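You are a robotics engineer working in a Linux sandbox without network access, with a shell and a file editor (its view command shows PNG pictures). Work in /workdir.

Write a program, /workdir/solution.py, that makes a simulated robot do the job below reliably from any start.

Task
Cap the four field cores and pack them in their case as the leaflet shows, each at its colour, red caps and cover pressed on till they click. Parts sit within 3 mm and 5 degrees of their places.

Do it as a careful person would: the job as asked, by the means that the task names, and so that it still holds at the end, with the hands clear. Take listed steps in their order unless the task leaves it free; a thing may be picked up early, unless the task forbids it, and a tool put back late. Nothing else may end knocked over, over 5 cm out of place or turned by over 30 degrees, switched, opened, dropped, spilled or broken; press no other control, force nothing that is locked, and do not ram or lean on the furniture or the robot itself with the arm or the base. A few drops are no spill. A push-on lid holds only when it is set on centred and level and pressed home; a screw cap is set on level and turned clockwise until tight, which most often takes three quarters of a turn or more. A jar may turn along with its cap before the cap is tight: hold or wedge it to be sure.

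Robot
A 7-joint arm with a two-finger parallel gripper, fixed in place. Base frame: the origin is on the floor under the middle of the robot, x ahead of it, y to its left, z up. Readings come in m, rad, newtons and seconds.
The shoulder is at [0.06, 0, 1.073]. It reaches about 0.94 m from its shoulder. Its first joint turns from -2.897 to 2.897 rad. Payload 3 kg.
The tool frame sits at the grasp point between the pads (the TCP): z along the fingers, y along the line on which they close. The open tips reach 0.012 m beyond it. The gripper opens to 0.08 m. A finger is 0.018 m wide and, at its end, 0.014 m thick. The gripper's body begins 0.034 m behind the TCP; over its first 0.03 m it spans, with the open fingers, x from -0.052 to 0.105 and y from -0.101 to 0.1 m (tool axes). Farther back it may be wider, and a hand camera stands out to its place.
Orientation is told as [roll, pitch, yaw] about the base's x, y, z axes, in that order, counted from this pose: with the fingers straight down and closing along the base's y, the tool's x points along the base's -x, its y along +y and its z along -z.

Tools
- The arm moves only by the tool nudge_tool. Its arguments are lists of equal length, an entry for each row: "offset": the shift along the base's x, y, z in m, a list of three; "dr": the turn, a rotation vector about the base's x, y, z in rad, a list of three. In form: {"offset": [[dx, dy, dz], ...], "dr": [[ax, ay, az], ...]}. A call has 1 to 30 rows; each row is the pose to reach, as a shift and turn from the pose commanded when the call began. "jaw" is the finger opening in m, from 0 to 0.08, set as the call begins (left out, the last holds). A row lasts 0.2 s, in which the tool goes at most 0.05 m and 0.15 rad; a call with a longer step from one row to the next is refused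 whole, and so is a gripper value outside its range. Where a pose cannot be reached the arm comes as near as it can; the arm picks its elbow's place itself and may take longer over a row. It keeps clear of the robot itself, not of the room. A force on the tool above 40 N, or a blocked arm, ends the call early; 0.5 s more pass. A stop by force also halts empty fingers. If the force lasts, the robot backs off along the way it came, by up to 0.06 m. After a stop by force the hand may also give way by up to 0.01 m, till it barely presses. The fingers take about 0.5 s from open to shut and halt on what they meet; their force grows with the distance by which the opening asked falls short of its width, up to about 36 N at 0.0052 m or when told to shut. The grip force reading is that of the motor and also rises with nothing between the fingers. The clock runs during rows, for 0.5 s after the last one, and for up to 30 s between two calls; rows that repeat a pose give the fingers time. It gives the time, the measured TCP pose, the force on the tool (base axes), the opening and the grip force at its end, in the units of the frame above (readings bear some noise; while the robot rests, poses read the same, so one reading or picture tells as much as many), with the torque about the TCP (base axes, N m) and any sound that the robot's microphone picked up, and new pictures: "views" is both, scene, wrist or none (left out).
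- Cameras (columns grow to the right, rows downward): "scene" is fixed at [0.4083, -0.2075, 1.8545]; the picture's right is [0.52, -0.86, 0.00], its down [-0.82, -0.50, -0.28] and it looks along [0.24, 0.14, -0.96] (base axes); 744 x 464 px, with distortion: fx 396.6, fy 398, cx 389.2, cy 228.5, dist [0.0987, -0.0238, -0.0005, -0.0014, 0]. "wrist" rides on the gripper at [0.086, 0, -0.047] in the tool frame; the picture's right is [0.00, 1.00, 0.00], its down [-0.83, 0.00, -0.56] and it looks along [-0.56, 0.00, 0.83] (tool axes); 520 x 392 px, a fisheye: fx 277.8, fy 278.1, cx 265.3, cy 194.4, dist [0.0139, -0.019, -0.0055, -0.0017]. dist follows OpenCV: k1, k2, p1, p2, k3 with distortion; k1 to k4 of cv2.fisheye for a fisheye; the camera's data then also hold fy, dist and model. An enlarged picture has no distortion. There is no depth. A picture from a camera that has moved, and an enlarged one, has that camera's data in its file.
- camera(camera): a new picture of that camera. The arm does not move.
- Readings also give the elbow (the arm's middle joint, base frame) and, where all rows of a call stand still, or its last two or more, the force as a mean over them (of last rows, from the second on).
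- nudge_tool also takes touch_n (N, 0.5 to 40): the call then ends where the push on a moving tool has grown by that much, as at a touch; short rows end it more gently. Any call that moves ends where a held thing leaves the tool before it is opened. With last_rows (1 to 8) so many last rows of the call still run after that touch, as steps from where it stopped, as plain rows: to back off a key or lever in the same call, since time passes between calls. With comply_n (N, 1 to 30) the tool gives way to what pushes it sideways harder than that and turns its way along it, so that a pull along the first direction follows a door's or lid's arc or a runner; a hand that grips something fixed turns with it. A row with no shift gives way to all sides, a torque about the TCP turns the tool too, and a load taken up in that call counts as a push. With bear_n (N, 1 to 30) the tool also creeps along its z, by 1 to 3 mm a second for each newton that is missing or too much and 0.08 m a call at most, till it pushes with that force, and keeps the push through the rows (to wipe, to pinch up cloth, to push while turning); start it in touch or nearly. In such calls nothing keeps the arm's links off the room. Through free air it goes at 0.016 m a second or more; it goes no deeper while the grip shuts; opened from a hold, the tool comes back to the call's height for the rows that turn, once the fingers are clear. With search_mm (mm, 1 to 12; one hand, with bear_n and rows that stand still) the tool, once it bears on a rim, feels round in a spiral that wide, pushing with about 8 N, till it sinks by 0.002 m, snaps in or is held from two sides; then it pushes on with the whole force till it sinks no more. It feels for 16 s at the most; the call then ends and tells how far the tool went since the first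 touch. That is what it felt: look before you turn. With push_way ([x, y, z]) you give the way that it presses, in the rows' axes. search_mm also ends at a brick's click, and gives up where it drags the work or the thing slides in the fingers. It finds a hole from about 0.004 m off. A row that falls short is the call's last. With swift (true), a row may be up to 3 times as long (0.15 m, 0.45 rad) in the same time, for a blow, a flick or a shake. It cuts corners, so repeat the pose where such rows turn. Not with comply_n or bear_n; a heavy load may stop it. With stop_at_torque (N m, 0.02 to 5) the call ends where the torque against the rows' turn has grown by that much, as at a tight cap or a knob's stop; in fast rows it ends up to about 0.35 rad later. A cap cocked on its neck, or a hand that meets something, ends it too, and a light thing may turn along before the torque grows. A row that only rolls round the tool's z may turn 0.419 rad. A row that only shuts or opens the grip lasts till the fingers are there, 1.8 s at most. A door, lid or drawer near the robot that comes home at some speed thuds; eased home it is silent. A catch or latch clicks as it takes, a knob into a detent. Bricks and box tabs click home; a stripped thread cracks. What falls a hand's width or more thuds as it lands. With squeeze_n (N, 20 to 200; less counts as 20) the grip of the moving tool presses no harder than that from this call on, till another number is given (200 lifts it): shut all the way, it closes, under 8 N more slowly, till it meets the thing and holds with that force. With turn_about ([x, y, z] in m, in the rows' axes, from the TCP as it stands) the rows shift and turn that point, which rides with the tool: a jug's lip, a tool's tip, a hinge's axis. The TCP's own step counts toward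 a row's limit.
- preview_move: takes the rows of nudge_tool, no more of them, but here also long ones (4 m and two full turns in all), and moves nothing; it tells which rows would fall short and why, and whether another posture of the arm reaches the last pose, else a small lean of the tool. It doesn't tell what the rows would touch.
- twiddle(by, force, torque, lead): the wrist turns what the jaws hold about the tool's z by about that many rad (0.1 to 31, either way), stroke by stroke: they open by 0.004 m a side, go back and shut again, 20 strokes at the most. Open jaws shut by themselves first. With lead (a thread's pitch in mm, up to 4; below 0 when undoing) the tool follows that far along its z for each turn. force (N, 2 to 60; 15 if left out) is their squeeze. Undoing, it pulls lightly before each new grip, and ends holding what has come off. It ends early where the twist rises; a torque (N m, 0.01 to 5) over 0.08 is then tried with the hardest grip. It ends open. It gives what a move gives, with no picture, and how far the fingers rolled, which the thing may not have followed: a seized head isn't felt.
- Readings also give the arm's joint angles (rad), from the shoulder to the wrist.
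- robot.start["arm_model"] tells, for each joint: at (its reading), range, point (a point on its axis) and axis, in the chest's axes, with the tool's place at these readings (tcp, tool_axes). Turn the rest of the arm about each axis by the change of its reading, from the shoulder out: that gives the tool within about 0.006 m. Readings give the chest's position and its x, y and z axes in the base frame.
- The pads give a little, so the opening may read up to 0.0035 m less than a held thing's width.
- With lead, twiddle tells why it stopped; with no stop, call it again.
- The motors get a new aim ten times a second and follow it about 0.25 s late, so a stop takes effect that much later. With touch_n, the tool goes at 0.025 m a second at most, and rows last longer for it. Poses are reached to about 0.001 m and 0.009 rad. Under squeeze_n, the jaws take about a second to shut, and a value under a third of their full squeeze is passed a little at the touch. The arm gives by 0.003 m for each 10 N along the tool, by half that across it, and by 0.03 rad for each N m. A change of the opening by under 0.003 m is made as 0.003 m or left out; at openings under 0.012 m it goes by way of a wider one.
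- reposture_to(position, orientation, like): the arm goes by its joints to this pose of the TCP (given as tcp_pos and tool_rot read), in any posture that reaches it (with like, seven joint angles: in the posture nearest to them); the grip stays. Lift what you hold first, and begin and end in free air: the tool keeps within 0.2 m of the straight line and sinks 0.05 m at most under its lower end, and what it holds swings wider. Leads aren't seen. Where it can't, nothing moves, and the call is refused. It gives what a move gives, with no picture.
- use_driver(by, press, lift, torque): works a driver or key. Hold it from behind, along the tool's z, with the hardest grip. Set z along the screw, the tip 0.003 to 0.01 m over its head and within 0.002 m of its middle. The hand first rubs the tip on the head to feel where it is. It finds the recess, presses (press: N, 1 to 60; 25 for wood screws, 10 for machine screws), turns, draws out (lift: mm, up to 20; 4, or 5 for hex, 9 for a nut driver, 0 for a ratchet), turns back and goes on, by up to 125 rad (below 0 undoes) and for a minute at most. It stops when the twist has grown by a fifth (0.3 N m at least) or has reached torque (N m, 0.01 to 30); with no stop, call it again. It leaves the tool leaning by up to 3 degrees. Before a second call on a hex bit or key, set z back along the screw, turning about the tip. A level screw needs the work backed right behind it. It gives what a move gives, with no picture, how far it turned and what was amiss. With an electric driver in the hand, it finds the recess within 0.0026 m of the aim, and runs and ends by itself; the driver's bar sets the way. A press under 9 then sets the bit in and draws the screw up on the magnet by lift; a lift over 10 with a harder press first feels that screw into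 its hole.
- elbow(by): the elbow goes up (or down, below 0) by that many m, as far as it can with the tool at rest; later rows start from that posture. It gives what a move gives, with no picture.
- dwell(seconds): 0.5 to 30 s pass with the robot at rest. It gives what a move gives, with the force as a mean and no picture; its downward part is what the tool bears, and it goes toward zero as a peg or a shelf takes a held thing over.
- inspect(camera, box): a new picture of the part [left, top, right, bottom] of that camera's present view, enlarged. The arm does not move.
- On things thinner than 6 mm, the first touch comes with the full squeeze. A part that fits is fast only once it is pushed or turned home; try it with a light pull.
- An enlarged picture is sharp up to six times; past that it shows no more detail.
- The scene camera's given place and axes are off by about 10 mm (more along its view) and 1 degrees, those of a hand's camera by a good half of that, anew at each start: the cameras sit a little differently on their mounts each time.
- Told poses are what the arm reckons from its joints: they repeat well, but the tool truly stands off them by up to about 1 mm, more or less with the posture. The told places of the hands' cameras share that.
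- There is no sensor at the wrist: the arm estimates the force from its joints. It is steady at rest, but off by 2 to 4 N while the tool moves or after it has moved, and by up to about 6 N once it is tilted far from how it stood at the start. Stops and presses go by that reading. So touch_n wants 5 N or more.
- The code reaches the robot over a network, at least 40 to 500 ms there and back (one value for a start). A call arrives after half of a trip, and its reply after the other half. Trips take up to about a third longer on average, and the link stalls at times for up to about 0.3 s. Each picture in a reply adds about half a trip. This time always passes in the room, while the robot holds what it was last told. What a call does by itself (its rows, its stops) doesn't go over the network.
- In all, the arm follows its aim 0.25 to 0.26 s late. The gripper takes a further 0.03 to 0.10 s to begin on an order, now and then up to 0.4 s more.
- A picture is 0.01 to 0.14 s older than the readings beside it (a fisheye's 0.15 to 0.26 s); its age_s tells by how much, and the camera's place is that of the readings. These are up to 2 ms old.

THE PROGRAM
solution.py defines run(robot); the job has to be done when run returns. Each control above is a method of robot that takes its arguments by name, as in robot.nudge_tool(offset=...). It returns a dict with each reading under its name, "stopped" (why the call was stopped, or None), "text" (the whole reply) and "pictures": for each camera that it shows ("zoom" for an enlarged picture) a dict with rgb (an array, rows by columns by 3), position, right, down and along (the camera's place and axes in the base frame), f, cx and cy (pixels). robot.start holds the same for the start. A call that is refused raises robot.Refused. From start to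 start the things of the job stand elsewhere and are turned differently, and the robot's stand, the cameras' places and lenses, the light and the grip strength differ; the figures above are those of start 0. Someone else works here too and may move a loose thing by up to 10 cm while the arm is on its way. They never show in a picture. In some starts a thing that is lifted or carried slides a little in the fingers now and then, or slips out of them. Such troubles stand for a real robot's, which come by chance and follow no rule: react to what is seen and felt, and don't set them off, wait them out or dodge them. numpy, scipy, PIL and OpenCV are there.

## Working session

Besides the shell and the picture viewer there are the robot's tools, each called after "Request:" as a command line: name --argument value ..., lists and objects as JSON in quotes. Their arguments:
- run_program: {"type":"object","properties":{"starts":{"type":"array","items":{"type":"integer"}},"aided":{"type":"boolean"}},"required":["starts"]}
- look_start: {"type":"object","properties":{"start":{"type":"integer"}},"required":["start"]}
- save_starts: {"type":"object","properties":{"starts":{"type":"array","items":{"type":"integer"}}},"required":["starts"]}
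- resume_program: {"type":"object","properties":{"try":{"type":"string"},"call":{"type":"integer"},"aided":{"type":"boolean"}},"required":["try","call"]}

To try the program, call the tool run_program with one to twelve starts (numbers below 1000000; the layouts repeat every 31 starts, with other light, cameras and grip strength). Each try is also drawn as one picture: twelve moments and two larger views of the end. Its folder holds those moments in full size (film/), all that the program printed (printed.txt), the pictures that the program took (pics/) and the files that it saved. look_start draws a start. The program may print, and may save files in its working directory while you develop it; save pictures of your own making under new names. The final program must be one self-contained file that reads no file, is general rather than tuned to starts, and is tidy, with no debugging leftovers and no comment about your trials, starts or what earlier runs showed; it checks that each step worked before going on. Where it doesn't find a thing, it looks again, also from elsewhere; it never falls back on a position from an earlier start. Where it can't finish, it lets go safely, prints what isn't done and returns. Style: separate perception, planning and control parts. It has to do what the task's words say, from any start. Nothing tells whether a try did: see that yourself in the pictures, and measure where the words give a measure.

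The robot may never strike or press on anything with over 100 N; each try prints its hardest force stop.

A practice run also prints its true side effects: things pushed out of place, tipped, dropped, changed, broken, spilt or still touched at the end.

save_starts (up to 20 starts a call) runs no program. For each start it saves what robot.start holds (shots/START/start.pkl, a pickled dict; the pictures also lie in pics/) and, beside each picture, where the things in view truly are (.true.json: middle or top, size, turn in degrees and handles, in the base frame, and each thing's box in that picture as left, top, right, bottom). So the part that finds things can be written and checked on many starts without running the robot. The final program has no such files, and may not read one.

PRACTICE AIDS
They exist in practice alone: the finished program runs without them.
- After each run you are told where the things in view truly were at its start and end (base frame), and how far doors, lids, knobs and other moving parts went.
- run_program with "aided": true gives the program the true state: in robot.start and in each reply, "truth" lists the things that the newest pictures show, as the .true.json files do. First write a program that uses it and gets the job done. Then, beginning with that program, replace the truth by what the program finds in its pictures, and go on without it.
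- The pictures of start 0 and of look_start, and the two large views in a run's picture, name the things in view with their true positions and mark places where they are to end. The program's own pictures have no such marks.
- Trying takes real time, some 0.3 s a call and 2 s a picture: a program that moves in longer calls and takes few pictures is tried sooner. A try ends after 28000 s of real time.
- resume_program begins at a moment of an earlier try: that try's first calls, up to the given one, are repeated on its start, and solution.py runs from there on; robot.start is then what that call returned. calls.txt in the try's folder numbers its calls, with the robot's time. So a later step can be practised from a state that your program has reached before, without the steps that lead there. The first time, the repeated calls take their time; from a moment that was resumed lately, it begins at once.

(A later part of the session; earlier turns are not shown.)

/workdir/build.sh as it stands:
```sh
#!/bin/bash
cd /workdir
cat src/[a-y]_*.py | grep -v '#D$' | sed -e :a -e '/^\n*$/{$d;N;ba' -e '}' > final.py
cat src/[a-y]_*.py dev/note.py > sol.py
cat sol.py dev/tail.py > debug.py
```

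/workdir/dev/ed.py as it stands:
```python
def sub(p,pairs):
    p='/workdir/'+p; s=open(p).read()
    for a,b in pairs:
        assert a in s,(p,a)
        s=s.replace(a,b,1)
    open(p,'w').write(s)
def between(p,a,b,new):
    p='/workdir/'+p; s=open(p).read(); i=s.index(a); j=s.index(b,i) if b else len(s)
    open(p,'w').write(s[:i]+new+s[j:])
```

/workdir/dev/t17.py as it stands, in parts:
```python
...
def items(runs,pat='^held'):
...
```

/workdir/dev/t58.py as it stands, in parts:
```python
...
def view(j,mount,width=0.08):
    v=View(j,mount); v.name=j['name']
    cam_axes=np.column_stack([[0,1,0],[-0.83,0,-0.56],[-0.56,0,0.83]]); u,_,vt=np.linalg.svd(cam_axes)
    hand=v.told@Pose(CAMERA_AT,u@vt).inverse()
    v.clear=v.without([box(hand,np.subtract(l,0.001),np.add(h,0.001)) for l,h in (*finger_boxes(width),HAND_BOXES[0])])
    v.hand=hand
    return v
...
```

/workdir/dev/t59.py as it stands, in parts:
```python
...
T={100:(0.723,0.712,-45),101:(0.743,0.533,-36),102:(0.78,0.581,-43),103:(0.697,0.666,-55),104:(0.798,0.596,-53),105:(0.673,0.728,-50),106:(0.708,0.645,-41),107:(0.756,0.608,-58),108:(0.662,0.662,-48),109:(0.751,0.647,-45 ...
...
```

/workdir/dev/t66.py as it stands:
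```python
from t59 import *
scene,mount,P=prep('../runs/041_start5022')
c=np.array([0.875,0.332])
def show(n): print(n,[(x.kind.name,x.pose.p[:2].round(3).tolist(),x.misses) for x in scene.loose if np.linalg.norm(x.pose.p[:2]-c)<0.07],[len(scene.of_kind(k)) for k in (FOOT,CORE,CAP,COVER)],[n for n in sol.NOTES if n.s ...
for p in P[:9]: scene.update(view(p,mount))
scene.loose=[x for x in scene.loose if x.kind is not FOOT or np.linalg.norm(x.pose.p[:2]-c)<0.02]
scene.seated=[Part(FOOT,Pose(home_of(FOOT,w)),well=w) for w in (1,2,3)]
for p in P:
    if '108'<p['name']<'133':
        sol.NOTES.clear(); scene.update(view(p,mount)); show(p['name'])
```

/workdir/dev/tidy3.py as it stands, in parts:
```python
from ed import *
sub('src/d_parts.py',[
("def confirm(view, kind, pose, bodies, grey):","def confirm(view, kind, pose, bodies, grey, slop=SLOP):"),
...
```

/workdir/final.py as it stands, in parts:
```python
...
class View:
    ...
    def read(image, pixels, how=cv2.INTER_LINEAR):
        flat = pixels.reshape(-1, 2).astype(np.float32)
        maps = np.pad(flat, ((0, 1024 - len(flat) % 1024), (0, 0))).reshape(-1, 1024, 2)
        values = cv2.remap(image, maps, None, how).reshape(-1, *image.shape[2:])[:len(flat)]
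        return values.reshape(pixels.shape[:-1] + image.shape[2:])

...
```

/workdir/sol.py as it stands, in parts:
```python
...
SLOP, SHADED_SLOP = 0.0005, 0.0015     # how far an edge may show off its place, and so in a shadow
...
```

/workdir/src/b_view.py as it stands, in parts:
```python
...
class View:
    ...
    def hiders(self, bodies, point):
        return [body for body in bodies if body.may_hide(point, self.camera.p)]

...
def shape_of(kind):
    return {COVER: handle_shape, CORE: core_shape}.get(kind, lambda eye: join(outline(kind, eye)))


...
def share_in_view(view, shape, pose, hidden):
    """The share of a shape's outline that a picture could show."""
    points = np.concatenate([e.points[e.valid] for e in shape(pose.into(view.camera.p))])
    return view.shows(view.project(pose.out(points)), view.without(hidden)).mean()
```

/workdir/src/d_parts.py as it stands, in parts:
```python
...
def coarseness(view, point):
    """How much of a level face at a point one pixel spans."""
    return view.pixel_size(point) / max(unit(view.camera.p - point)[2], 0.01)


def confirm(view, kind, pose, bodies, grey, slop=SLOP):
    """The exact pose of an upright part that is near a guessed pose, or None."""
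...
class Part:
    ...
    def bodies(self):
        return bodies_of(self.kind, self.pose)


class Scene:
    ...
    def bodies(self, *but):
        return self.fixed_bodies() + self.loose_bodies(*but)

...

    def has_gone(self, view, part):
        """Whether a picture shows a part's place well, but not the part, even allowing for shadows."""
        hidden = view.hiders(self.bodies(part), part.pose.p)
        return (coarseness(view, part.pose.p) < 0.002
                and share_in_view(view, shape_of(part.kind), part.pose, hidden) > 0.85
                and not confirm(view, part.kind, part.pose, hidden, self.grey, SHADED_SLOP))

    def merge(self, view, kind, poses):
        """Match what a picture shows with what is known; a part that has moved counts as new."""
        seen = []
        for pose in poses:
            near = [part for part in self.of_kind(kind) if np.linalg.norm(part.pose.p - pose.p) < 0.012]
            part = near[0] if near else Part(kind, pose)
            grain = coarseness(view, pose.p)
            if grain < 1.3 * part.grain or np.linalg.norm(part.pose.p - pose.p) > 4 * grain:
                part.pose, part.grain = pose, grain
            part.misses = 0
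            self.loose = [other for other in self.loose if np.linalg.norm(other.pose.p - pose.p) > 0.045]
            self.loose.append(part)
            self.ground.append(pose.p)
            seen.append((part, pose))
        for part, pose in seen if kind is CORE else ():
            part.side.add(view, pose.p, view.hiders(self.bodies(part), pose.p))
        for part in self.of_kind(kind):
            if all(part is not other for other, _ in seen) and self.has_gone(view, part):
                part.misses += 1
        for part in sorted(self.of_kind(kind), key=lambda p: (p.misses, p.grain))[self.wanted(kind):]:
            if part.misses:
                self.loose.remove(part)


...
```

```bash
cd /workdir/dev && python - <<'EOF'
import numpy as np,glob,re
S={}
for f in glob.glob('/workdir/runs/0[34][0-9]_*/notes.txt'):
    for l in open(f):
        m=re.match(r'face (.*?) \[(.*)\] +(-?[\d.]+) +([\d.]+)',l)
        if m: S.setdefault(m[1],[]).append((float(m[3]),float(m[4]),f.split('/')[3],m[2]))
for k,v in S.items():
    a=np.array([x[:2] for x in v]); print(k,len(v),np.percentile(a,[0,0.2,1,5,50,95,99,100],axis=0).round(3).T.tolist())
v=[x for x in S['core'] if 0.06<x[0]<0.7 and x[1]>0.025]
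print(np.histogram([x[0] for x in v],np.arange(0.06,0.5,0.03))[0])
import collections
print(collections.Counter(x[2] for x in v if x[0]<0.18).most_common(8))
EOF
cat > tidy4.py <<'EOF'
from ed import *
between('src/d_parts.py','    def has_gone(self, view, part):','            near = [part for part','''    def still_shows(self, view, part):
        """Whether a picture shows a known part at its place, allowing for shadows."""
        return bool(confirm(view, part.kind, part.pose, self.bodies(part), self.grey, SHADED_SLOP))

    def has_gone(self, view, part):
        """Whether a picture shows a part's place well, but not the part."""
        hidden = view.hiders(self.bodies(part), part.pose.p)
        return (coarseness(view, part.pose.p) < 0.002
                and share_in_view(view, shape_of(part.kind), part.pose, hidden) > 0.85
                and not self.still_shows(view, part))

    def merge(self, view, kind, poses):
        """Match what a picture shows with what is known; a part that has moved counts as new.
        A part of another sort keeps its place for as long as it shows there."""
        seen = []
        for pose in poses:
            ousted = [part for part in self.loose if np.linalg.norm(part.pose.p - pose.p) < 0.045]
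            if any(part.kind is not kind and self.still_shows(view, part) for part in ousted):
                continue
''')
sub('src/d_parts.py',[
("""            self.loose = [other for other in self.loose if np.linalg.norm(other.pose.p - pose.p) > 0.045]
            self.loose.append(part)
""","""            self.loose = [other for other in self.loose if other not in ousted] + [part]
"""),
])
EOF
python tidy4.py && cd .. && ./build.sh && python dev/lint.py; cd dev; python t66.py | cut -c1-110
```

```text
core 730 [[0.019, 0.02, 0.024, 0.215, 0.342, 0.417, 0.449, 1.094], [0.008, 0.015, 0.025, 0.039, 0.079, 0.143, 0.184, 0.291]]
red cap 806 [[0.074, 0.562, 0.601, 0.762, 1.066, 1.257, 1.328, 1.365], [0.002, 0.002, 0.003, 0.004, 0.009, 0.102, 0.159, 0.274]]
foot cap 507 [[0.014, 0.015, 0.017, 0.019, 0.028, 0.047, 0.096, 1.232], [0.004, 0.008, 0.011, 0.018, 0.046, 0.145, 0.24, 0.426]]
[  0   0   0   0   1 121  18   0  32 290  22 196  25   1]
[]
unused def run
110 [('foot cap', [0.875, 0.33], 0)] [1, 4, 4, 1] ['confirm core [0.8809 0.3383 0.7633] 0.5515 0.8308', 'face 
115 [('foot cap', [0.875, 0.33], 0)] [1, 4, 4, 1] ['confirm core [0.8337 0.317  0.7633] 0.4286 0.5243']
117 [('foot cap', [0.875, 0.33], 0)] [1, 4, 4, 1] []
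120 [('foot cap', [0.875, 0.33], 0)] [1, 4, 4, 1] []
122 [('foot cap', [0.875, 0.331], 0)] [1, 4, 4, 1] ['confirm core [0.8554 0.3359 0.7633] 0.439 0.4399', 'confi
125 [('foot cap', [0.875, 0.33], 0)] [1, 4, 4, 1] ['confirm core [0.8622 0.3098 0.7633] 0.4146 0.5245']
127 [('foot cap', [0.875, 0.33], 0)] [1, 4, 4, 1] []
129 [('foot cap', [0.875, 0.331], 0)] [1, 4, 4, 1] ['confirm core [0.8503 0.3294 0.7633] 0.4207 0.4542']
132 [('foot cap', [0.875, 0.332], 0)] [1, 4, 4, 1] ['confirm core [0.8577 0.3035 0.7633] 0.4146 0.4915']
```

```bash
cd /workdir && grep -n "face_fits" -r src | head && sed -n '/^def face_fits/,/^def /p' src/d_parts.py
```

```text
src/d_parts.py:54:def face_fits(view, kind, pose, grey):
src/d_parts.py:85:    return fit.pose if kind is COVER or face_fits(view, kind, fit.pose, grey) else None
def face_fits(view, kind, pose, grey):
    """Whether a round part's upper face has its sort's look: black, red or speckled soil."""
    points = grid(spread(0.016, 0.002), spread(0.016, 0.002), [kind.half])
    pixels = view.project(pose.out(points[np.hypot(*points.T[:2]) < 0.016]))
    colours = view.read(view.smooth, pixels)[view.shows(pixels)]
    if len(colours) < 30:
        return False
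    red, green, _ = chroma(np.median(colours, 0)) - grey
    light = np.log(colours.sum(1) + 42)
    speckle = np.median(abs(light - np.median(light)))
    note("face", kind.name, pose.p, red - green, speckle) #D
    return {FOOT: abs(red - green) < 0.2, CAP: red - green > 0.5,
            CORE: 0.06 < red - green < 0.7 and speckle > 0.025}[kind]


def coarseness(view, point):
```

```bash
cd /workdir && wc -l src/* final.py solution.py && diff solution.py final.py
```

```text
   252 src/a_head.py
   366 src/b_view.py
    97 src/c_case.py
   407 src/d_parts.py
    88 src/e_fallen.py
    81 src/g_stance.py
   379 src/h_plan.py
   101 src/m_arm.py
   513 src/p_job.py
  2258 final.py
  2239 solution.py
  6781 total
256a257,259
> SLOP, SHADED_SLOP = 0.0005, 0.0015     # how far an edge may show off its place, and so in a shadow
> 
> 
558c561
< def fit_edges(views, shape, pose, leeway, reaches, hidden=(), mount=None, slop=0.0005):
---
> def fit_edges(views, shape, pose, leeway, reaches, hidden=(), mount=None, slop=SLOP):
602c605
< def fit_near(view, shape, pose, limits, step, leeway, hidden=()):
---
> def fit_near(view, shape, pose, limits, step, leeway, hidden=(), slop=SLOP):
606c609,610
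<     return fit_edges([view], shape, first, leeway, np.geomspace(1.5 * step, 0.0015, 5), hidden)
---
>     reaches = np.geomspace(1.5 * step, 0.0015, 5)
>     return fit_edges([view], shape, first, leeway, reaches, hidden, slop=slop)
784c788
< def confirm(view, kind, pose, bodies, grey):
---
> def confirm(view, kind, pose, bodies, grey, slop=SLOP):
790c794
<     fit = fit_near(view, shape, pose, (0.008, 0.008, 0), 0.002, leeway, hidden)
---
>     fit = fit_near(view, shape, pose, (0.008, 0.008, 0), 0.002, leeway, hidden, slop)
882a887
>     doubted: bool = False       # whether it once did not show from right above
1033a1039,1049
>     def still_shows(self, view, part):
>         """Whether a picture shows a known part at its place, allowing for shadows."""
>         return bool(confirm(view, part.kind, part.pose, self.bodies(part), self.grey, SHADED_SLOP))
> 
>     def has_gone(self, view, part):
>         """Whether a picture shows a part's place well, but not the part."""
>         hidden = view.hiders(self.bodies(part), part.pose.p)
>         return (coarseness(view, part.pose.p) < 0.002
>                 and share_in_view(view, shape_of(part.kind), part.pose, hidden) > 0.85
>                 and not self.still_shows(view, part))
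> 
1035c1051,1052
<         """Match what a picture shows with what is known; a part that has moved counts as new."""
---
>         """Match what a picture shows with what is known; a part that has moved counts as new.
>         A part of another sort keeps its place for as long as it shows there."""
1037a1055,1057
>             ousted = [part for part in self.loose if np.linalg.norm(part.pose.p - pose.p) < 0.045]
>             if any(part.kind is not kind and self.still_shows(view, part) for part in ousted):
>                 continue
1044,1045c1064
<             self.loose = [other for other in self.loose if np.linalg.norm(other.pose.p - pose.p) > 0.045]
<             self.loose.append(part)
---
>             self.loose = [other for other in self.loose if other not in ousted] + [part]
1051,1053c1070,1071
<             if all(part is not other for other, _ in seen) and coarseness(view, part.pose.p) < 0.002:
<                 hidden = view.hiders(self.bodies(part), part.pose.p)
<                 part.misses += share_in_view(view, shape_of(kind), part.pose, hidden) > 0.85
---
>             if all(part is not other for other, _ in seen) and self.has_gone(view, part):
>                 part.misses += 1
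1063c1081
<                     slop=0.0005 if part.kind is COVER else 0.0015)
---
>                     slop=SLOP if part.kind is COVER else SHADED_SLOP)
1886c1904,1905
<         """Come over a part, look at it once more, and give the grasp."""
---
>         """Come over a part, look at it once more, and give the grasp. A part that did not show
>         from here before, and has since been found in the same place, is left to the closer look."""
1890,1891c1909,1910
<         if part.misses or part not in self.scene.loose:
<             part.misses = 2
---
>         if (part.misses and not part.doubted) or part not in self.scene.loose:
>             part.misses, part.doubted = 2, True
```

```bash
cd /workdir && sed -i 's/CORE: 0.06 < red - green < 0.7 and speckle/CORE: 0.15 < red - green < 0.7 and speckle/' src/d_parts.py && ./build.sh; python dev/lint.py; cp final.py solution.py; grep -n "0.15 < red" solution.py; python -c "import ast;ast.parse(open('solution.py').read())"; cat solution.py | sed -n 1,620p
```

```text
unused def run
780:            CORE: 0.15 < red - green < 0.7 and speckle > 0.025}[kind]
"""Cap four field cores and pack them in their case.

The leaflet's order is kept: foot caps into the wells, each core into the foot cap at its
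colour (label to the front), red caps pressed on, the cover pressed on.

Parts of this file: measures, perception, planning, control, and the job that joins them.
Lengths are in metres, angles in radians, forces in newtons.
"""
import contextlib
import functools
import itertools
from dataclasses import dataclass, field

import cv2
import numpy as np
from scipy.ndimage import maximum_filter
from scipy.optimize import least_squares, linear_sum_assignment
from scipy.signal import fftconvolve


# ======================================================================================
# Measures
# ======================================================================================

# The case. Its frame: origin in the middle of the deck, x along the row, y to the back.
DECK_HEIGHT = 0.024
DECK_HALF = (0.157, 0.043)
BASE_X, BASE_Y, BASE_TOP = 0.1672, (-0.0654, 0.0535), -0.0078
WELLS = (np.arange(4) - 1.5) * 0.076
WELL_MOUTH, WELL_BORE, WELL_CHAMFER = 0.031, 0.03025, 0.0012
TAG_HALF, TAG_Y = 0.0241, (-0.0641, -0.0509)

# The cover. Its frame: origin in the middle of the handle's bar, x along the bar.
BAR_HALF = (0.054, 0.008, 0.007)
LEG_HALF, LEG_X = (0.007, 0.008, 0.008), 0.047
HANDLE_BEVEL = 0.002
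SHELL_HALF, SHELL_HEIGHT = (0.162, 0.048), 0.063
BAR_HEIGHT = 0.086

# The leaflet. Its frame: origin in the middle of its lower edge, y to the back.
LEAFLET_HALF_WIDTH, LEAFLET_TOP = 0.21, np.array([0, 0.135, 0.265])


@dataclass(frozen=True)
class Kind:
    """A sort of part. A round part's frame lies in its middle, z along its axis."""
    name: str
    radius: float       # half the width between the pads
    half: float         # from its frame down to its underside
    seat: float         # height of its underside over the deck, once in place
    rim: float          # height over the deck of the rim that it has to pass
    grip: float         # height of the TCP over its underside
    squeeze: float
    bevel: float = 0.0  # by how much its lower edge is cut back
    snaps: bool = False


FOOT = Kind("foot cap", 0.0294, 0.008, -0.008, 0.0, 0.0185, 24, 0.0003)
CORE = Kind("core", 0.0265, 0.025, -0.005, 0.009, 0.038, 36, 0.0006)
CAP = Kind("red cap", 0.0294, 0.0063, 0.0358, 0.045, 0.0145, 30, 0.0002, True)
COVER = Kind("cover", 0.008, BAR_HEIGHT, -0.008, 0.0, BAR_HEIGHT - 0.002, 36, snaps=True)
BELOW = {CORE: FOOT, CAP: CORE}
FOOT_BORE, FOOT_RIM = 0.0276, 0.0078
CORE_BORE, BAND_TOP, TEXT_HALF_ANGLE = 0.0251, 0.018, 0.53
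# The F on a label: the bearings round it, and its strokes as (from, to, low, high).
LETTER_BEARINGS = (-0.614, 0.016)
LETTER_STROKES = ((-0.494, -0.374, -0.0095, 0.008), (-0.494, -0.064, 0.005, 0.008),
                  (-0.494, -0.074, -0.0025, 0.0005))
# The cores' bands (yellow, green, blue, white) against the grey of the deck, as logs of red,
# green and blue less their mean. A label has the colour of the white band.
BANDS = np.array([[0.7, 0.4, -1.1], [-0.1, 0.36, -0.26], [-0.4, -0.06, 0.46], [0.16, 0.04, -0.2]])
WHITE = 3
BEARINGS = np.radians(np.arange(0, 360, 2))
PLAY, LABEL_PLAY = 0.003, 0.06     # how far a seated part may be off, and a core turned

# The robot. Hand boxes are (lowest corner, highest corner) in the tool frame.
SHOULDER = np.array([0.06, 0.0, 1.073])
UPPER_ARM, FOREARM, FOREARM_SKEW = 0.3266, 0.3928, 0.2116
WRIST_DROP, WRIST_OFFSET = 0.207, 0.088
ROLL_RANGE = (-1.9, 3.45)
JAW_OPEN, FINGER_TIP = 0.08, 0.012
CAMERA_AT, CAMERA_ALONG = np.array([0.086, 0, -0.047]), np.array([-0.56, 0, 0.83])
HAND_BOXES = (((-0.022, -0.103, -0.06), (0.022, 0.103, -0.034)),
              ((-0.032, -0.103, -0.16), (0.032, 0.103, -0.06)),
              ((-0.052, -0.02, -0.09), (-0.02, 0.02, -0.038)),
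              ((0.02, -0.018, -0.1), (0.108, 0.018, -0.04)),
              ((-0.06, -0.06, -0.3), (0.06, 0.06, -0.11)))
DOWN = np.diag([-1.0, 1.0, -1.0])
X, Y, Z = np.eye(3)


def finger_boxes(jaw):
    """The boxes that hold the two fingers at an opening."""
    steps = ((0.0, 0.014, -0.008, FINGER_TIP), (0.004, 0.02, -0.018, -0.008),
             (0.006, 0.027, -0.034, -0.018))
    return [((-0.0095, min(s * (jaw / 2 + a), s * (jaw / 2 + b)), z0),
             (0.0095, max(s * (jaw / 2 + a), s * (jaw / 2 + b)), z1))
            for s in (-1, 1) for a, b, z0, z1 in steps]


class Setback(Exception):
    """A step did not work; it may work at another try."""


class Stuck(Exception):
    """The job cannot go on."""


# ======================================================================================
# Geometry
# ======================================================================================

def unit(v):
    return v / (np.linalg.norm(v, axis=-1, keepdims=True) + 1e-12)


def wrap(angle):
    return (angle + np.pi) % (2 * np.pi) - np.pi


def heading(angle):
    return np.stack([np.cos(angle), np.sin(angle), np.zeros_like(angle, float)], -1)


def circle(count):
    return heading(np.linspace(0, 2 * np.pi, count, endpoint=False))


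def turn(vector):
    """The rotation matrices of rotation vectors."""
    vector = np.asarray(vector, float)
    angle = np.linalg.norm(vector, axis=-1)[..., None, None]
    k = np.cross(np.eye(3), unit(vector)[..., None, :])
    return np.eye(3) + np.sin(angle) * k + (1 - np.cos(angle)) * k @ k


def turn_vector(matrix):
    return cv2.Rodrigues(np.ascontiguousarray(matrix))[0].ravel()


def swing(a, b):
    """The rotation vector of the shortest turn from direction a to direction b."""
    axis = np.cross(a, b)
    if np.linalg.norm(axis) < 1e-9:
        return np.zeros(3) if a @ b > 0 else np.pi * unit(np.cross(a, X if abs(a[0]) < 0.9 else Y))
    return unit(axis) * np.arctan2(np.linalg.norm(axis), a @ b)


def grid(*axes):
    return np.stack(np.meshgrid(*axes, indexing="ij"), -1).reshape(-1, len(axes))


def spread(limit, step):
    """Values from -limit to limit, zero among them."""
    n = int(round(limit / step))
    return np.arange(-n, n + 1) * step


@dataclass
class Pose:
    """A place and axes (as columns); both may hold a stack of poses."""
    p: np.ndarray
    axes: np.ndarray = field(default_factory=lambda: np.eye(3))

    @staticmethod
    def level(p, yaw):
        return Pose(np.asarray(p, float), turn(np.multiply.outer(yaw, Z)))

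    def __matmul__(self, other):
        return Pose(self.p + (self.axes @ other.p[..., None])[..., 0], self.axes @ other.axes)

    def __getitem__(self, i):
        return Pose(self.p[i], self.axes[i])

    def inverse(self):
        return Pose(-self.p @ self.axes, self.axes.T)

    def out(self, points):
        """Points of this frame, told in the outer frame."""
        points = np.asarray(points, float)
        origin = self.p[..., None, :] if self.p.ndim > 1 else self.p
        return points @ np.swapaxes(self.axes, -1, -2) + origin

    def into(self, points):
        return (points - self.p) @ self.axes

    def moved(self, step):
        """This pose shifted and turned along its own axes by (x, y, z, rx, ry, rz)."""
        return self @ Pose(step[..., :3], turn(step[..., 3:]))

    @property
    def yaw(self):
        return np.arctan2(self.axes[1, 0], self.axes[0, 0])

    @property
    def tilt(self):
        return np.arccos(np.clip(self.axes[2, 2], -1, 1))


def box_points(low, high, step):
    """Points on the faces of a box."""
    points = grid(*[np.linspace(a, b, int(np.ceil((b - a) / step)) + 1) for a, b in zip(low, high)])
    return points[(np.isclose(points, low) | np.isclose(points, high)).any(1)]


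@dataclass
class Body:
    """A box, or a cylinder along its z, given by its half sizes."""
    pose: Pose
    half: tuple
    round: bool = False
    clear: bool = False     # whether the camera sees through it

    def distance(self, points):
        q = abs(self.pose.into(points))
        if self.round:
            q = np.stack([np.hypot(q[..., 0], q[..., 1]), q[..., 2]], -1) - self.half[1:]
        else:
            q = q - self.half
        return np.linalg.norm(np.maximum(q, 0), axis=-1) + np.minimum(q.max(-1), 0)

    def skin(self, step=0.02):
        """Points on its surface."""
        if not self.round:
            return self.pose.out(box_points(np.negative(self.half), self.half, step))
        ring = self.half[0] * circle(24)
        return self.pose.out(np.concatenate([ring + z * self.half[2] * Z for z in (-1, 0, 1)]))

    def may_hide(self, point, eye):
        """False if a plane parts this body from both the point and the eye."""
        distance = self.distance(point)
        away = unit(self.distance(point + 1e-4 * np.eye(3)) - distance)
        return distance + away @ (eye - point) < 0.03


def box(pose, low, high, clear=False):
    return Body(pose @ Pose(np.add(low, high) / 2), tuple(np.subtract(high, low) / 2), clear=clear)


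def home_of(kind, well):
    """A part's place in the case's frame."""
    return np.array([0 if kind is COVER else WELLS[well], 0, kind.seat + kind.half])


def bodies_of(kind, pose):
    if kind is not COVER:
        return [Body(pose, (kind.radius, kind.radius, kind.half), True)]
    roof = SHELL_HEIGHT - BAR_HEIGHT
    return [box(pose, (-SHELL_HALF[0], -SHELL_HALF[1], -BAR_HEIGHT), (*SHELL_HALF, roof), clear=True),
            box(pose, (-BAR_HALF[0], -BAR_HALF[1], roof), BAR_HALF)]


# ======================================================================================
# Perception: pictures, and fitting a shape's edges to them
# ======================================================================================

SLOP, SHADED_SLOP = 0.0005, 0.0015     # how far an edge may show off its place, and so in a shadow


class View:
    """One picture with its camera. The mount is the error of the camera's told pose."""

    def __init__(self, picture, mount):
        self.rgb = picture["rgb"]
        u, _, vt = np.linalg.svd(np.column_stack([picture[k] for k in ("right", "down", "along")]))
        self.told = Pose(np.array(picture["position"], float), u @ vt)
        self.focal = np.array([picture["f"], picture.get("fy", picture["f"])])
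        self.centre = np.array([picture["cx"], picture["cy"]])
        self.model, self.dist = picture.get("model"), picture.get("dist")
        self.smooth = cv2.GaussianBlur(self.rgb.astype(np.float32), (0, 0), 0.8)
        self.clear = np.zeros(self.rgb.shape[:2], np.uint8)
        self.clear[3:-3, 3:-3] = 1
        if self.model == "fisheye":
            rows, columns = np.indices(self.clear.shape)
            off_centre = np.hypot(columns - self.centre[0], rows - self.centre[1])
            self.clear[off_centre > 1.08 * self.focal[0]] = 0
        self.layers = {}
        self.set_mount(mount)

    def set_mount(self, mount):
        self.camera = self.told.moved(mount)

    def project(self, points):
        q = self.camera.into(points)
        if self.model == "fisheye":
            r = np.hypot(q[..., 0], q[..., 1]) + 1e-12
            angle = np.minimum(np.arctan2(r, q[..., 2]), 1.3)
            bent = angle * np.polyval([*self.dist[3::-1], 1], angle ** 2)
            xy = q[..., :2] * (bent / r)[..., None]
        else:
            xy = np.clip(q[..., :2] / np.maximum(q[..., 2:], 1e-4), -2, 2)
            if self.model:
                k1, k2, _, _, k3 = self.dist
                xy = xy * np.polyval([k3, k2, k1, 1], np.minimum((xy ** 2).sum(-1), 2))[..., None]
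        return xy * self.focal + self.centre

    def layer(self, name):
        """The picture in one of the terms in which edges are looked for; all stay above zero."""
        if name not in self.layers:
            red, green, blue = np.moveaxis(self.smooth, 2, 0)
            self.layers[name] = {"light": lambda: (red + green + blue) / 3 + 25,
                                 "blue": lambda: blue + 25,
                                 "unred": lambda: 200 * (green + 6) / (red + green + 12),
                                 "colour": lambda: self.smooth + 25}[name]()
        return self.layers[name]

    @staticmethod
    def read(image, pixels, how=cv2.INTER_LINEAR):
        flat = pixels.reshape(-1, 2).astype(np.float32)
        maps = np.pad(flat, ((0, 1024 - len(flat) % 1024), (0, 0))).reshape(-1, 1024, 2)
        values = cv2.remap(image, maps, None, how).reshape(-1, *image.shape[2:])[:len(flat)]
        return values.reshape(pixels.shape[:-1] + image.shape[2:])

    def shows(self, pixels, mask=None):
        return self.read(self.clear if mask is None else mask, pixels, cv2.INTER_NEAREST) > 0

    def without(self, bodies):
        """The mask of clear pixels, less those that the bodies cover."""
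        mask = self.clear.copy()
        for body in bodies:
            points = body.skin()
            ahead = points[self.camera.into(points)[:, 2] > 0.005]
            if len(ahead) > 2:
                hull = cv2.convexHull(np.round(self.project(ahead)).astype(np.int32))
                cv2.fillConvexPoly(mask, hull, 0)
                cv2.polylines(mask, [hull], True, 0, 7)
        return mask

    def hiders(self, bodies, point):
        return [body for body in bodies if body.may_hide(point, self.camera.p)]

    def pixel_size(self, point):
        return np.linalg.norm(point - self.camera.p, axis=-1) / self.focal[0]


@dataclass
class Edges:
    """Points on a shape's edges in its own frame. The layer grows along `outward`; on the
    layer "colour" it may change either way."""
    layer: str
    points: np.ndarray
    along: np.ndarray
    outward: np.ndarray
    valid: np.ndarray


def join(parts):
    """One set of edges for each layer."""
    joined = []
    for layer in dict.fromkeys(e.layer for e in parts):
        same = [e for e in parts if e.layer == layer]
        joined.append(Edges(layer, *[np.concatenate([getattr(e, k) for e in same], -2)
                                     for k in ("points", "along", "outward")],
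                            np.concatenate([e.valid for e in same], -1)))
    return joined


def edges(layer, eye, points, along, outward, valid=True):
    """Edges with all arrays brought to one shape, for one eye or a stack of eyes."""
    arrays = np.broadcast_arrays(points, along, outward, eye[..., None, :])[:3]
    return Edges(layer, *arrays, np.broadcast_to(valid, arrays[0].shape[:-1]))


def stretch(a, b, count):
    """Points evenly between two ends, and their direction."""
    a, b = np.asarray(a, float), np.asarray(b, float)
    return a + (np.arange(count)[:, None] + 1) / (count + 1) * (b - a), unit(b - a)


def rectangle(xs, ys, z, counts):
    """The sides of a level rectangle: points, direction, outward."""
    for y, outward in zip(ys, (-Y, Y)):
        yield *stretch((xs[0], y, z), (xs[1], y, z), counts[0]), outward
    for x, outward in zip(xs, (-X, X)):
        yield *stretch((x, ys[0], z), (x, ys[1], z), counts[1]), outward


def case_shape(eye):
    parts = [edges("light", eye, p, t, -n) for p, t, n in
             rectangle((-DECK_HALF[0], DECK_HALF[0]), (-DECK_HALF[1], DECK_HALF[1]), 0, (48, 16))]
    ring = circle(40)
    for x in WELLS:
        facing = (ring * unit((eye[..., None, :] - x * X - WELL_MOUTH * ring) * (X + Y))).sum(-1)
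        along = np.cross(Z, ring)
        parts.append(edges("light", eye, x * X + WELL_MOUTH * ring, along, ring, facing > 0.3))
        parts.append(edges("light", eye, x * X + WELL_BORE * ring - WELL_CHAMFER * Z, along, ring,
                           facing < -0.3))
        for p, t, n in rectangle((x - TAG_HALF, x + TAG_HALF), TAG_Y, BASE_TOP, (8, 4)):
            over_deck = p[:, 1] - BASE_TOP * (eye[..., 1:2] - p[:, 1]) / (eye[..., 2:] - BASE_TOP)
            parts.append(edges("light", eye, p, t, -n, over_deck < -DECK_HALF[1] - 0.002))
    return join(parts)


def outline(kind, eye):
    """The outline of a round part as an eye sees it: its upper end first."""
    layer = {FOOT: "light", CAP: "unred", CORE: "colour"}[kind]
    steps = np.linspace(-1, 1, 42)[1:-1]
    heights, _ = stretch(-kind.half * Z, kind.half * Z, int(kind.half / 0.002))
    bearing = np.arctan2(eye[..., 1:2], eye[..., :1])
    graze = np.arccos(np.minimum(kind.radius / (np.hypot(eye[..., :1], eye[..., 1:2]) + 1e-9), 1))
    parts = []
    for end, radius in ((1, kind.radius), (-1, kind.radius - kind.bevel)):
        face_seen = end * eye[..., 2:] > kind.half
        ring = heading(np.where(face_seen, bearing + np.pi + steps * (np.pi - graze),
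                                bearing + steps * graze))
        outward = np.where(face_seen[..., None], ring, unit(ring + end * Z))
        parts.append(edges(layer, eye, radius * ring + end * kind.half * Z,
                           np.cross(Z, ring), outward, face_seen | (graze > 0.5)))
        side = heading(bearing + end * graze)
        parts.append(edges(layer, eye, kind.radius * side + heights, Z, side, graze > 0.5))
    return parts


def core_shape(eye):
    """An upright core: its outline, with the rim round its soil for the upper end."""
    return join([*soil_shape(eye), *outline(CORE, eye)[1:]])


def soil_shape(eye):
    """The rim round a core's soil."""
    ring = circle(100)
    return [edges("blue", eye, CORE_BORE * ring + CORE.half * Z, np.cross(Z, ring), ring,
                  eye[..., 2:] > CORE.half + 0.1 * np.hypot(eye[..., :1], eye[..., 1:2]))]


def band_shape(eye):
    """The upper edge of a core's band, which the shadow of a held cap does not shift."""
    ring = circle(160)
    facing = (ring * unit((eye[..., None, :] - CORE.radius * ring) * (X + Y))).sum(-1)
    return [edges("colour", eye, CORE.radius * ring + BAND_TOP * Z, np.cross(Z, ring), Z, facing > 0.15)]


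def rim_shape(eye):
    """The rim of a foot cap, which shows also against a dark well: the inner edge of its near
    half and the outer edge of its far half."""
    ring = circle(120)
    near = (ring * (eye[..., None, :] - FOOT.radius * ring)).sum(-1) > 0
    radius = np.where(near, FOOT_BORE, FOOT.radius)[..., None]
    return [edges("light", eye, radius * ring + FOOT_RIM * Z, np.cross(Z, ring), ring)]


def crosses_box(points, eye, centre, half):
    """Whether the lines through an eye and points pass through a box."""
    ray = eye - points
    ray = np.where(abs(ray) < 1e-9, 1e-9, ray)
    a, b = (centre - half - points) / ray, (centre + half - points) / ray
    return np.minimum(a, b).max(-1) < np.maximum(a, b).min(-1)


def handle_shape(eye):
    """The outline of the cover's handle: a bar on two legs, all with rounded edges."""
    leg_z = -BAR_HALF[2] - LEG_HALF[2]
    boxes = [(np.zeros(3), np.array(BAR_HALF))]
    boxes += [(np.array([x, 0, leg_z]), np.array(LEG_HALF)) for x in (-LEG_X, LEG_X)]
    parts, eyes = [], eye[..., None, :]
    for centre, half in boxes:
        inner = half - HANDLE_BEVEL
        for k, s1, s2 in itertools.product(range(3), (-1, 1), (-1, 1)):
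            along, n1, n2 = np.eye(3)[k], s1 * np.eye(3)[k - 1], s2 * np.eye(3)[k - 2]
            middle = centre + (n1 + n2) * inner
            points, _ = stretch(middle - along * inner, middle + along * inner,
                                30 if inner[k] > 0.02 else 5)
            outward = unit(np.cross(along, eyes - points))
            outward = outward * np.sign(outward @ (n1 + n2))[..., None]
            valid = (outward @ n1 > -0.02) & (outward @ n2 > -0.02)
            points = points + HANDLE_BEVEL * outward
            for other, other_half in boxes:
                if other is not centre:
                    valid = valid & ~crosses_box(points + 0.001 * outward, eyes, other, other_half)
            parts.append(edges("light", eye, points, along, outward, valid))
    return join(parts)


def leaflet_shape(eye):
    """The lower edge of the leaflet and the lower part of its sides."""
    side, up = LEAFLET_HALF_WIDTH * X, 0.6 * LEAFLET_TOP
    return join([edges("blue", eye, *stretch(s * side, s * side + up, 20), -s * X) for s in (-1, 1)]
                + [edges("blue", eye, *stretch(-side, side, 30), unit(up))])


def shape_of(kind):
    return {COVER: handle_shape, CORE: core_shape}.get(kind, lambda eye: join(outline(kind, eye)))


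def close_shape(kind):
    """The edges by which a part is measured from close by."""
    return rim_shape if kind is FOOT else shape_of(kind)


def edge_normals(view, points, along, outward):
    """Where edge points lie in a picture, and the outward direction there."""
    pixels = view.project(points)
    normals = unit(view.project(points + 1e-4 * along) - pixels)[..., ::-1] * (1, -1)
    side = ((view.project(points + 1e-4 * outward) - pixels) * normals).sum(-1, keepdims=True)
    return pixels, normals * np.sign(side)


def contrast(views, shape, poses, gap, thin=1, full=0.4):
    """For each of a stack of poses, how clearly the pictures show the shape's edges, to within
    a gap: 0 for not at all, 1 for all over."""
    total, count = np.zeros(len(poses.p)), np.zeros(len(poses.p))
    for view, start in itertools.product(views, range(0, len(poses.p), 1000)):
        some = slice(start, start + 1000)
        batch = poses[some]
        eye = ((view.camera.p - batch.p)[:, None] @ batch.axes)[:, 0]
        for e in shape(eye):
            used = np.flatnonzero(e.valid.any(0))[::thin]
            if not len(used):
                continue
            points, across = e.points[:, used], gap * e.outward[:, used]
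            inner, outer = (view.project(batch.out(points + s * across)) for s in (-1, 1))
            inside, outside = (view.read(view.layer(e.layer), x) for x in (inner, outer))
            step = 2 * (outside - inside) / (outside + inside + 1)
            if e.layer == "colour":
                step = abs(step).max(-1)
            seen = e.valid[:, used] & view.shows(inner) & view.shows(outer)
            total[some] += (np.clip(step / full, -1, 1) * seen).sum(1)
            count[some] += seen.sum(1)
    return total / np.maximum(count, max(0.6 * count.max(), 1))


def find_edges(view, shape, pose, reach, mask):
    """Search across each edge point for the edge in the picture. Gives the points, their pull
    (pixels for each metre of shift), the edge's offset in pixels and whether there was one."""
    found = []
    span = max(2.0, reach / view.pixel_size(pose.p))
    offsets = spread(span + 1, 0.5)
    for e in shape(pose.into(view.camera.p)):
        points = pose.out(e.points[e.valid])
        pixels, normals = edge_normals(view, points, e.along[e.valid] @ pose.axes.T,
                                       e.outward[e.valid] @ pose.axes.T)
        seen = view.shows(pixels + 2 * normals, mask) & view.shows(pixels - 2 * normals, mask)
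        if not seen.any():
            continue
        points, pixels, normals = points[seen], pixels[seen], normals[seen]
        line = pixels[:, None] + offsets[:, None] * normals[:, None]
        profile = view.read(view.layer(e.layer), line)
        slope = (profile[:, 2:] - profile[:, :-2]) / (profile.mean(1, keepdims=True) + 1)
        if e.layer == "colour":
            slope = np.linalg.norm(slope, axis=-1) / 2
        slope = slope * view.shows(line[:, 1:-1], mask)
        a, b, c = slope[:, :-2], slope[:, 1:-1], slope[:, 2:]
        merit = b * ((b >= a) & (b >= c)) * np.exp(-0.5 * (offsets[2:-2] / span) ** 2)
        k, i = merit.argmax(1), np.arange(len(points))
        a, b, c = a[i, k], b[i, k], c[i, k]
        offset = offsets[2:-2][k] + 0.25 * (a - c) / np.minimum(a - 2 * b + c, -1e-6)
        pull = np.stack([((view.project(points + 1e-5 * d) - pixels) * normals).sum(1) / 1e-5
                         for d in np.eye(3)], 1)
        found.append((points, pull, offset, (merit[i, k] > 0) & (b > 0.02)))
    return [np.concatenate(x) for x in zip(*found)] if found else None


@dataclass
class Fit:
    pose: Pose
    support: float      # share of the edge points in view that lie on an edge
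    count: int          # edge points in view
    mount: np.ndarray


def fit_edges(views, shape, pose, leeway, reaches, hidden=(), mount=None, slop=SLOP):
    """Move a shape till its edges lie on those in the pictures. The leeway tells how far each
    of its six freedoms may be off the first pose; a reach is how far a round searches; within
    the slop a point counts as lying on an edge. Blur may swell the shape. With a mount, the
    camera's mount is fitted too."""
    prior = pose
    masks = [view.without(hidden) for view in views]
    n = 7 if mount is None else 13
    stiffness = 1 / (np.array([*leeway, 0.3, *[0.01] * 3, *[0.02] * 3][:n]) + 1e-7) ** 2
    support, count = 0.0, 0
    for reach in reaches:
        rows, offsets, near, count = [], [], [], 0
        for view, mask in zip(views, masks):
            found = find_edges(view, shape, pose, reach, mask)
            if found is None:
                continue
            count += len(found[0])
            points, pull, offset = (x[found[3]] for x in found[:3])
            camera = view.camera
            rows.append(np.hstack([
                pull @ pose.axes, np.cross(points - pose.p, pull) @ pose.axes, np.ones((len(pull), 1)),
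                -pull @ camera.axes, -np.cross(points - camera.p, pull) @ camera.axes]))
            offsets.append(offset)
            near.append(np.full(len(offset), max(0.8, slop / view.pixel_size(pose.p))))
        if sum(map(len, offsets)) < 12:
            return Fit(pose, 0.0, count, mount)
        rows, offsets = np.vstack(rows)[:, :n], np.concatenate(offsets)
        off = prior.inverse() @ pose
        off = np.concatenate([off.p, turn_vector(off.axes), [0], [] if mount is None else mount])
        step = np.zeros(n)
        for _ in range(10):
            miss = offsets - rows @ step
            weight = 1 / (1 + (miss / max(0.6, 2 * np.median(abs(miss)))) ** 2) ** 2
            step = np.linalg.solve(rows.T @ (rows * weight[:, None]) + np.diag(stiffness),
                                   rows.T @ (weight * offsets) - stiffness * off)
        support = (abs(offsets - rows @ step) < np.concatenate(near)).sum() / count
        pose = pose.moved(step[:6])
        if mount is not None:
            mount = mount + step[7:]
            for view in views:
                view.set_mount(mount)
    return Fit(pose, support, count, mount)


def fit_near(view, shape, pose, limits, step, leeway, hidden=(), slop=SLOP):
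    """Find a shape within limits (along its own x, y, z) of a pose."""
    poses = pose.moved(grid(*[spread(limit, step) for limit in limits], [0], [0], [0]))
    first = poses[contrast([view], shape, poses, 0.7 * step, thin=2).argmax()]
    reaches = np.geomspace(1.5 * step, 0.0015, 5)
    return fit_edges([view], shape, first, leeway, reaches, hidden, slop=slop)


def share_in_view(view, shape, pose, hidden):
    """The share of a shape's outline that a picture could show."""
    points = np.concatenate([e.points[e.valid] for e in shape(pose.into(view.camera.p))])
    return view.shows(view.project(pose.out(points)), view.without(hidden)).mean()


# ======================================================================================
# Perception: the case
```

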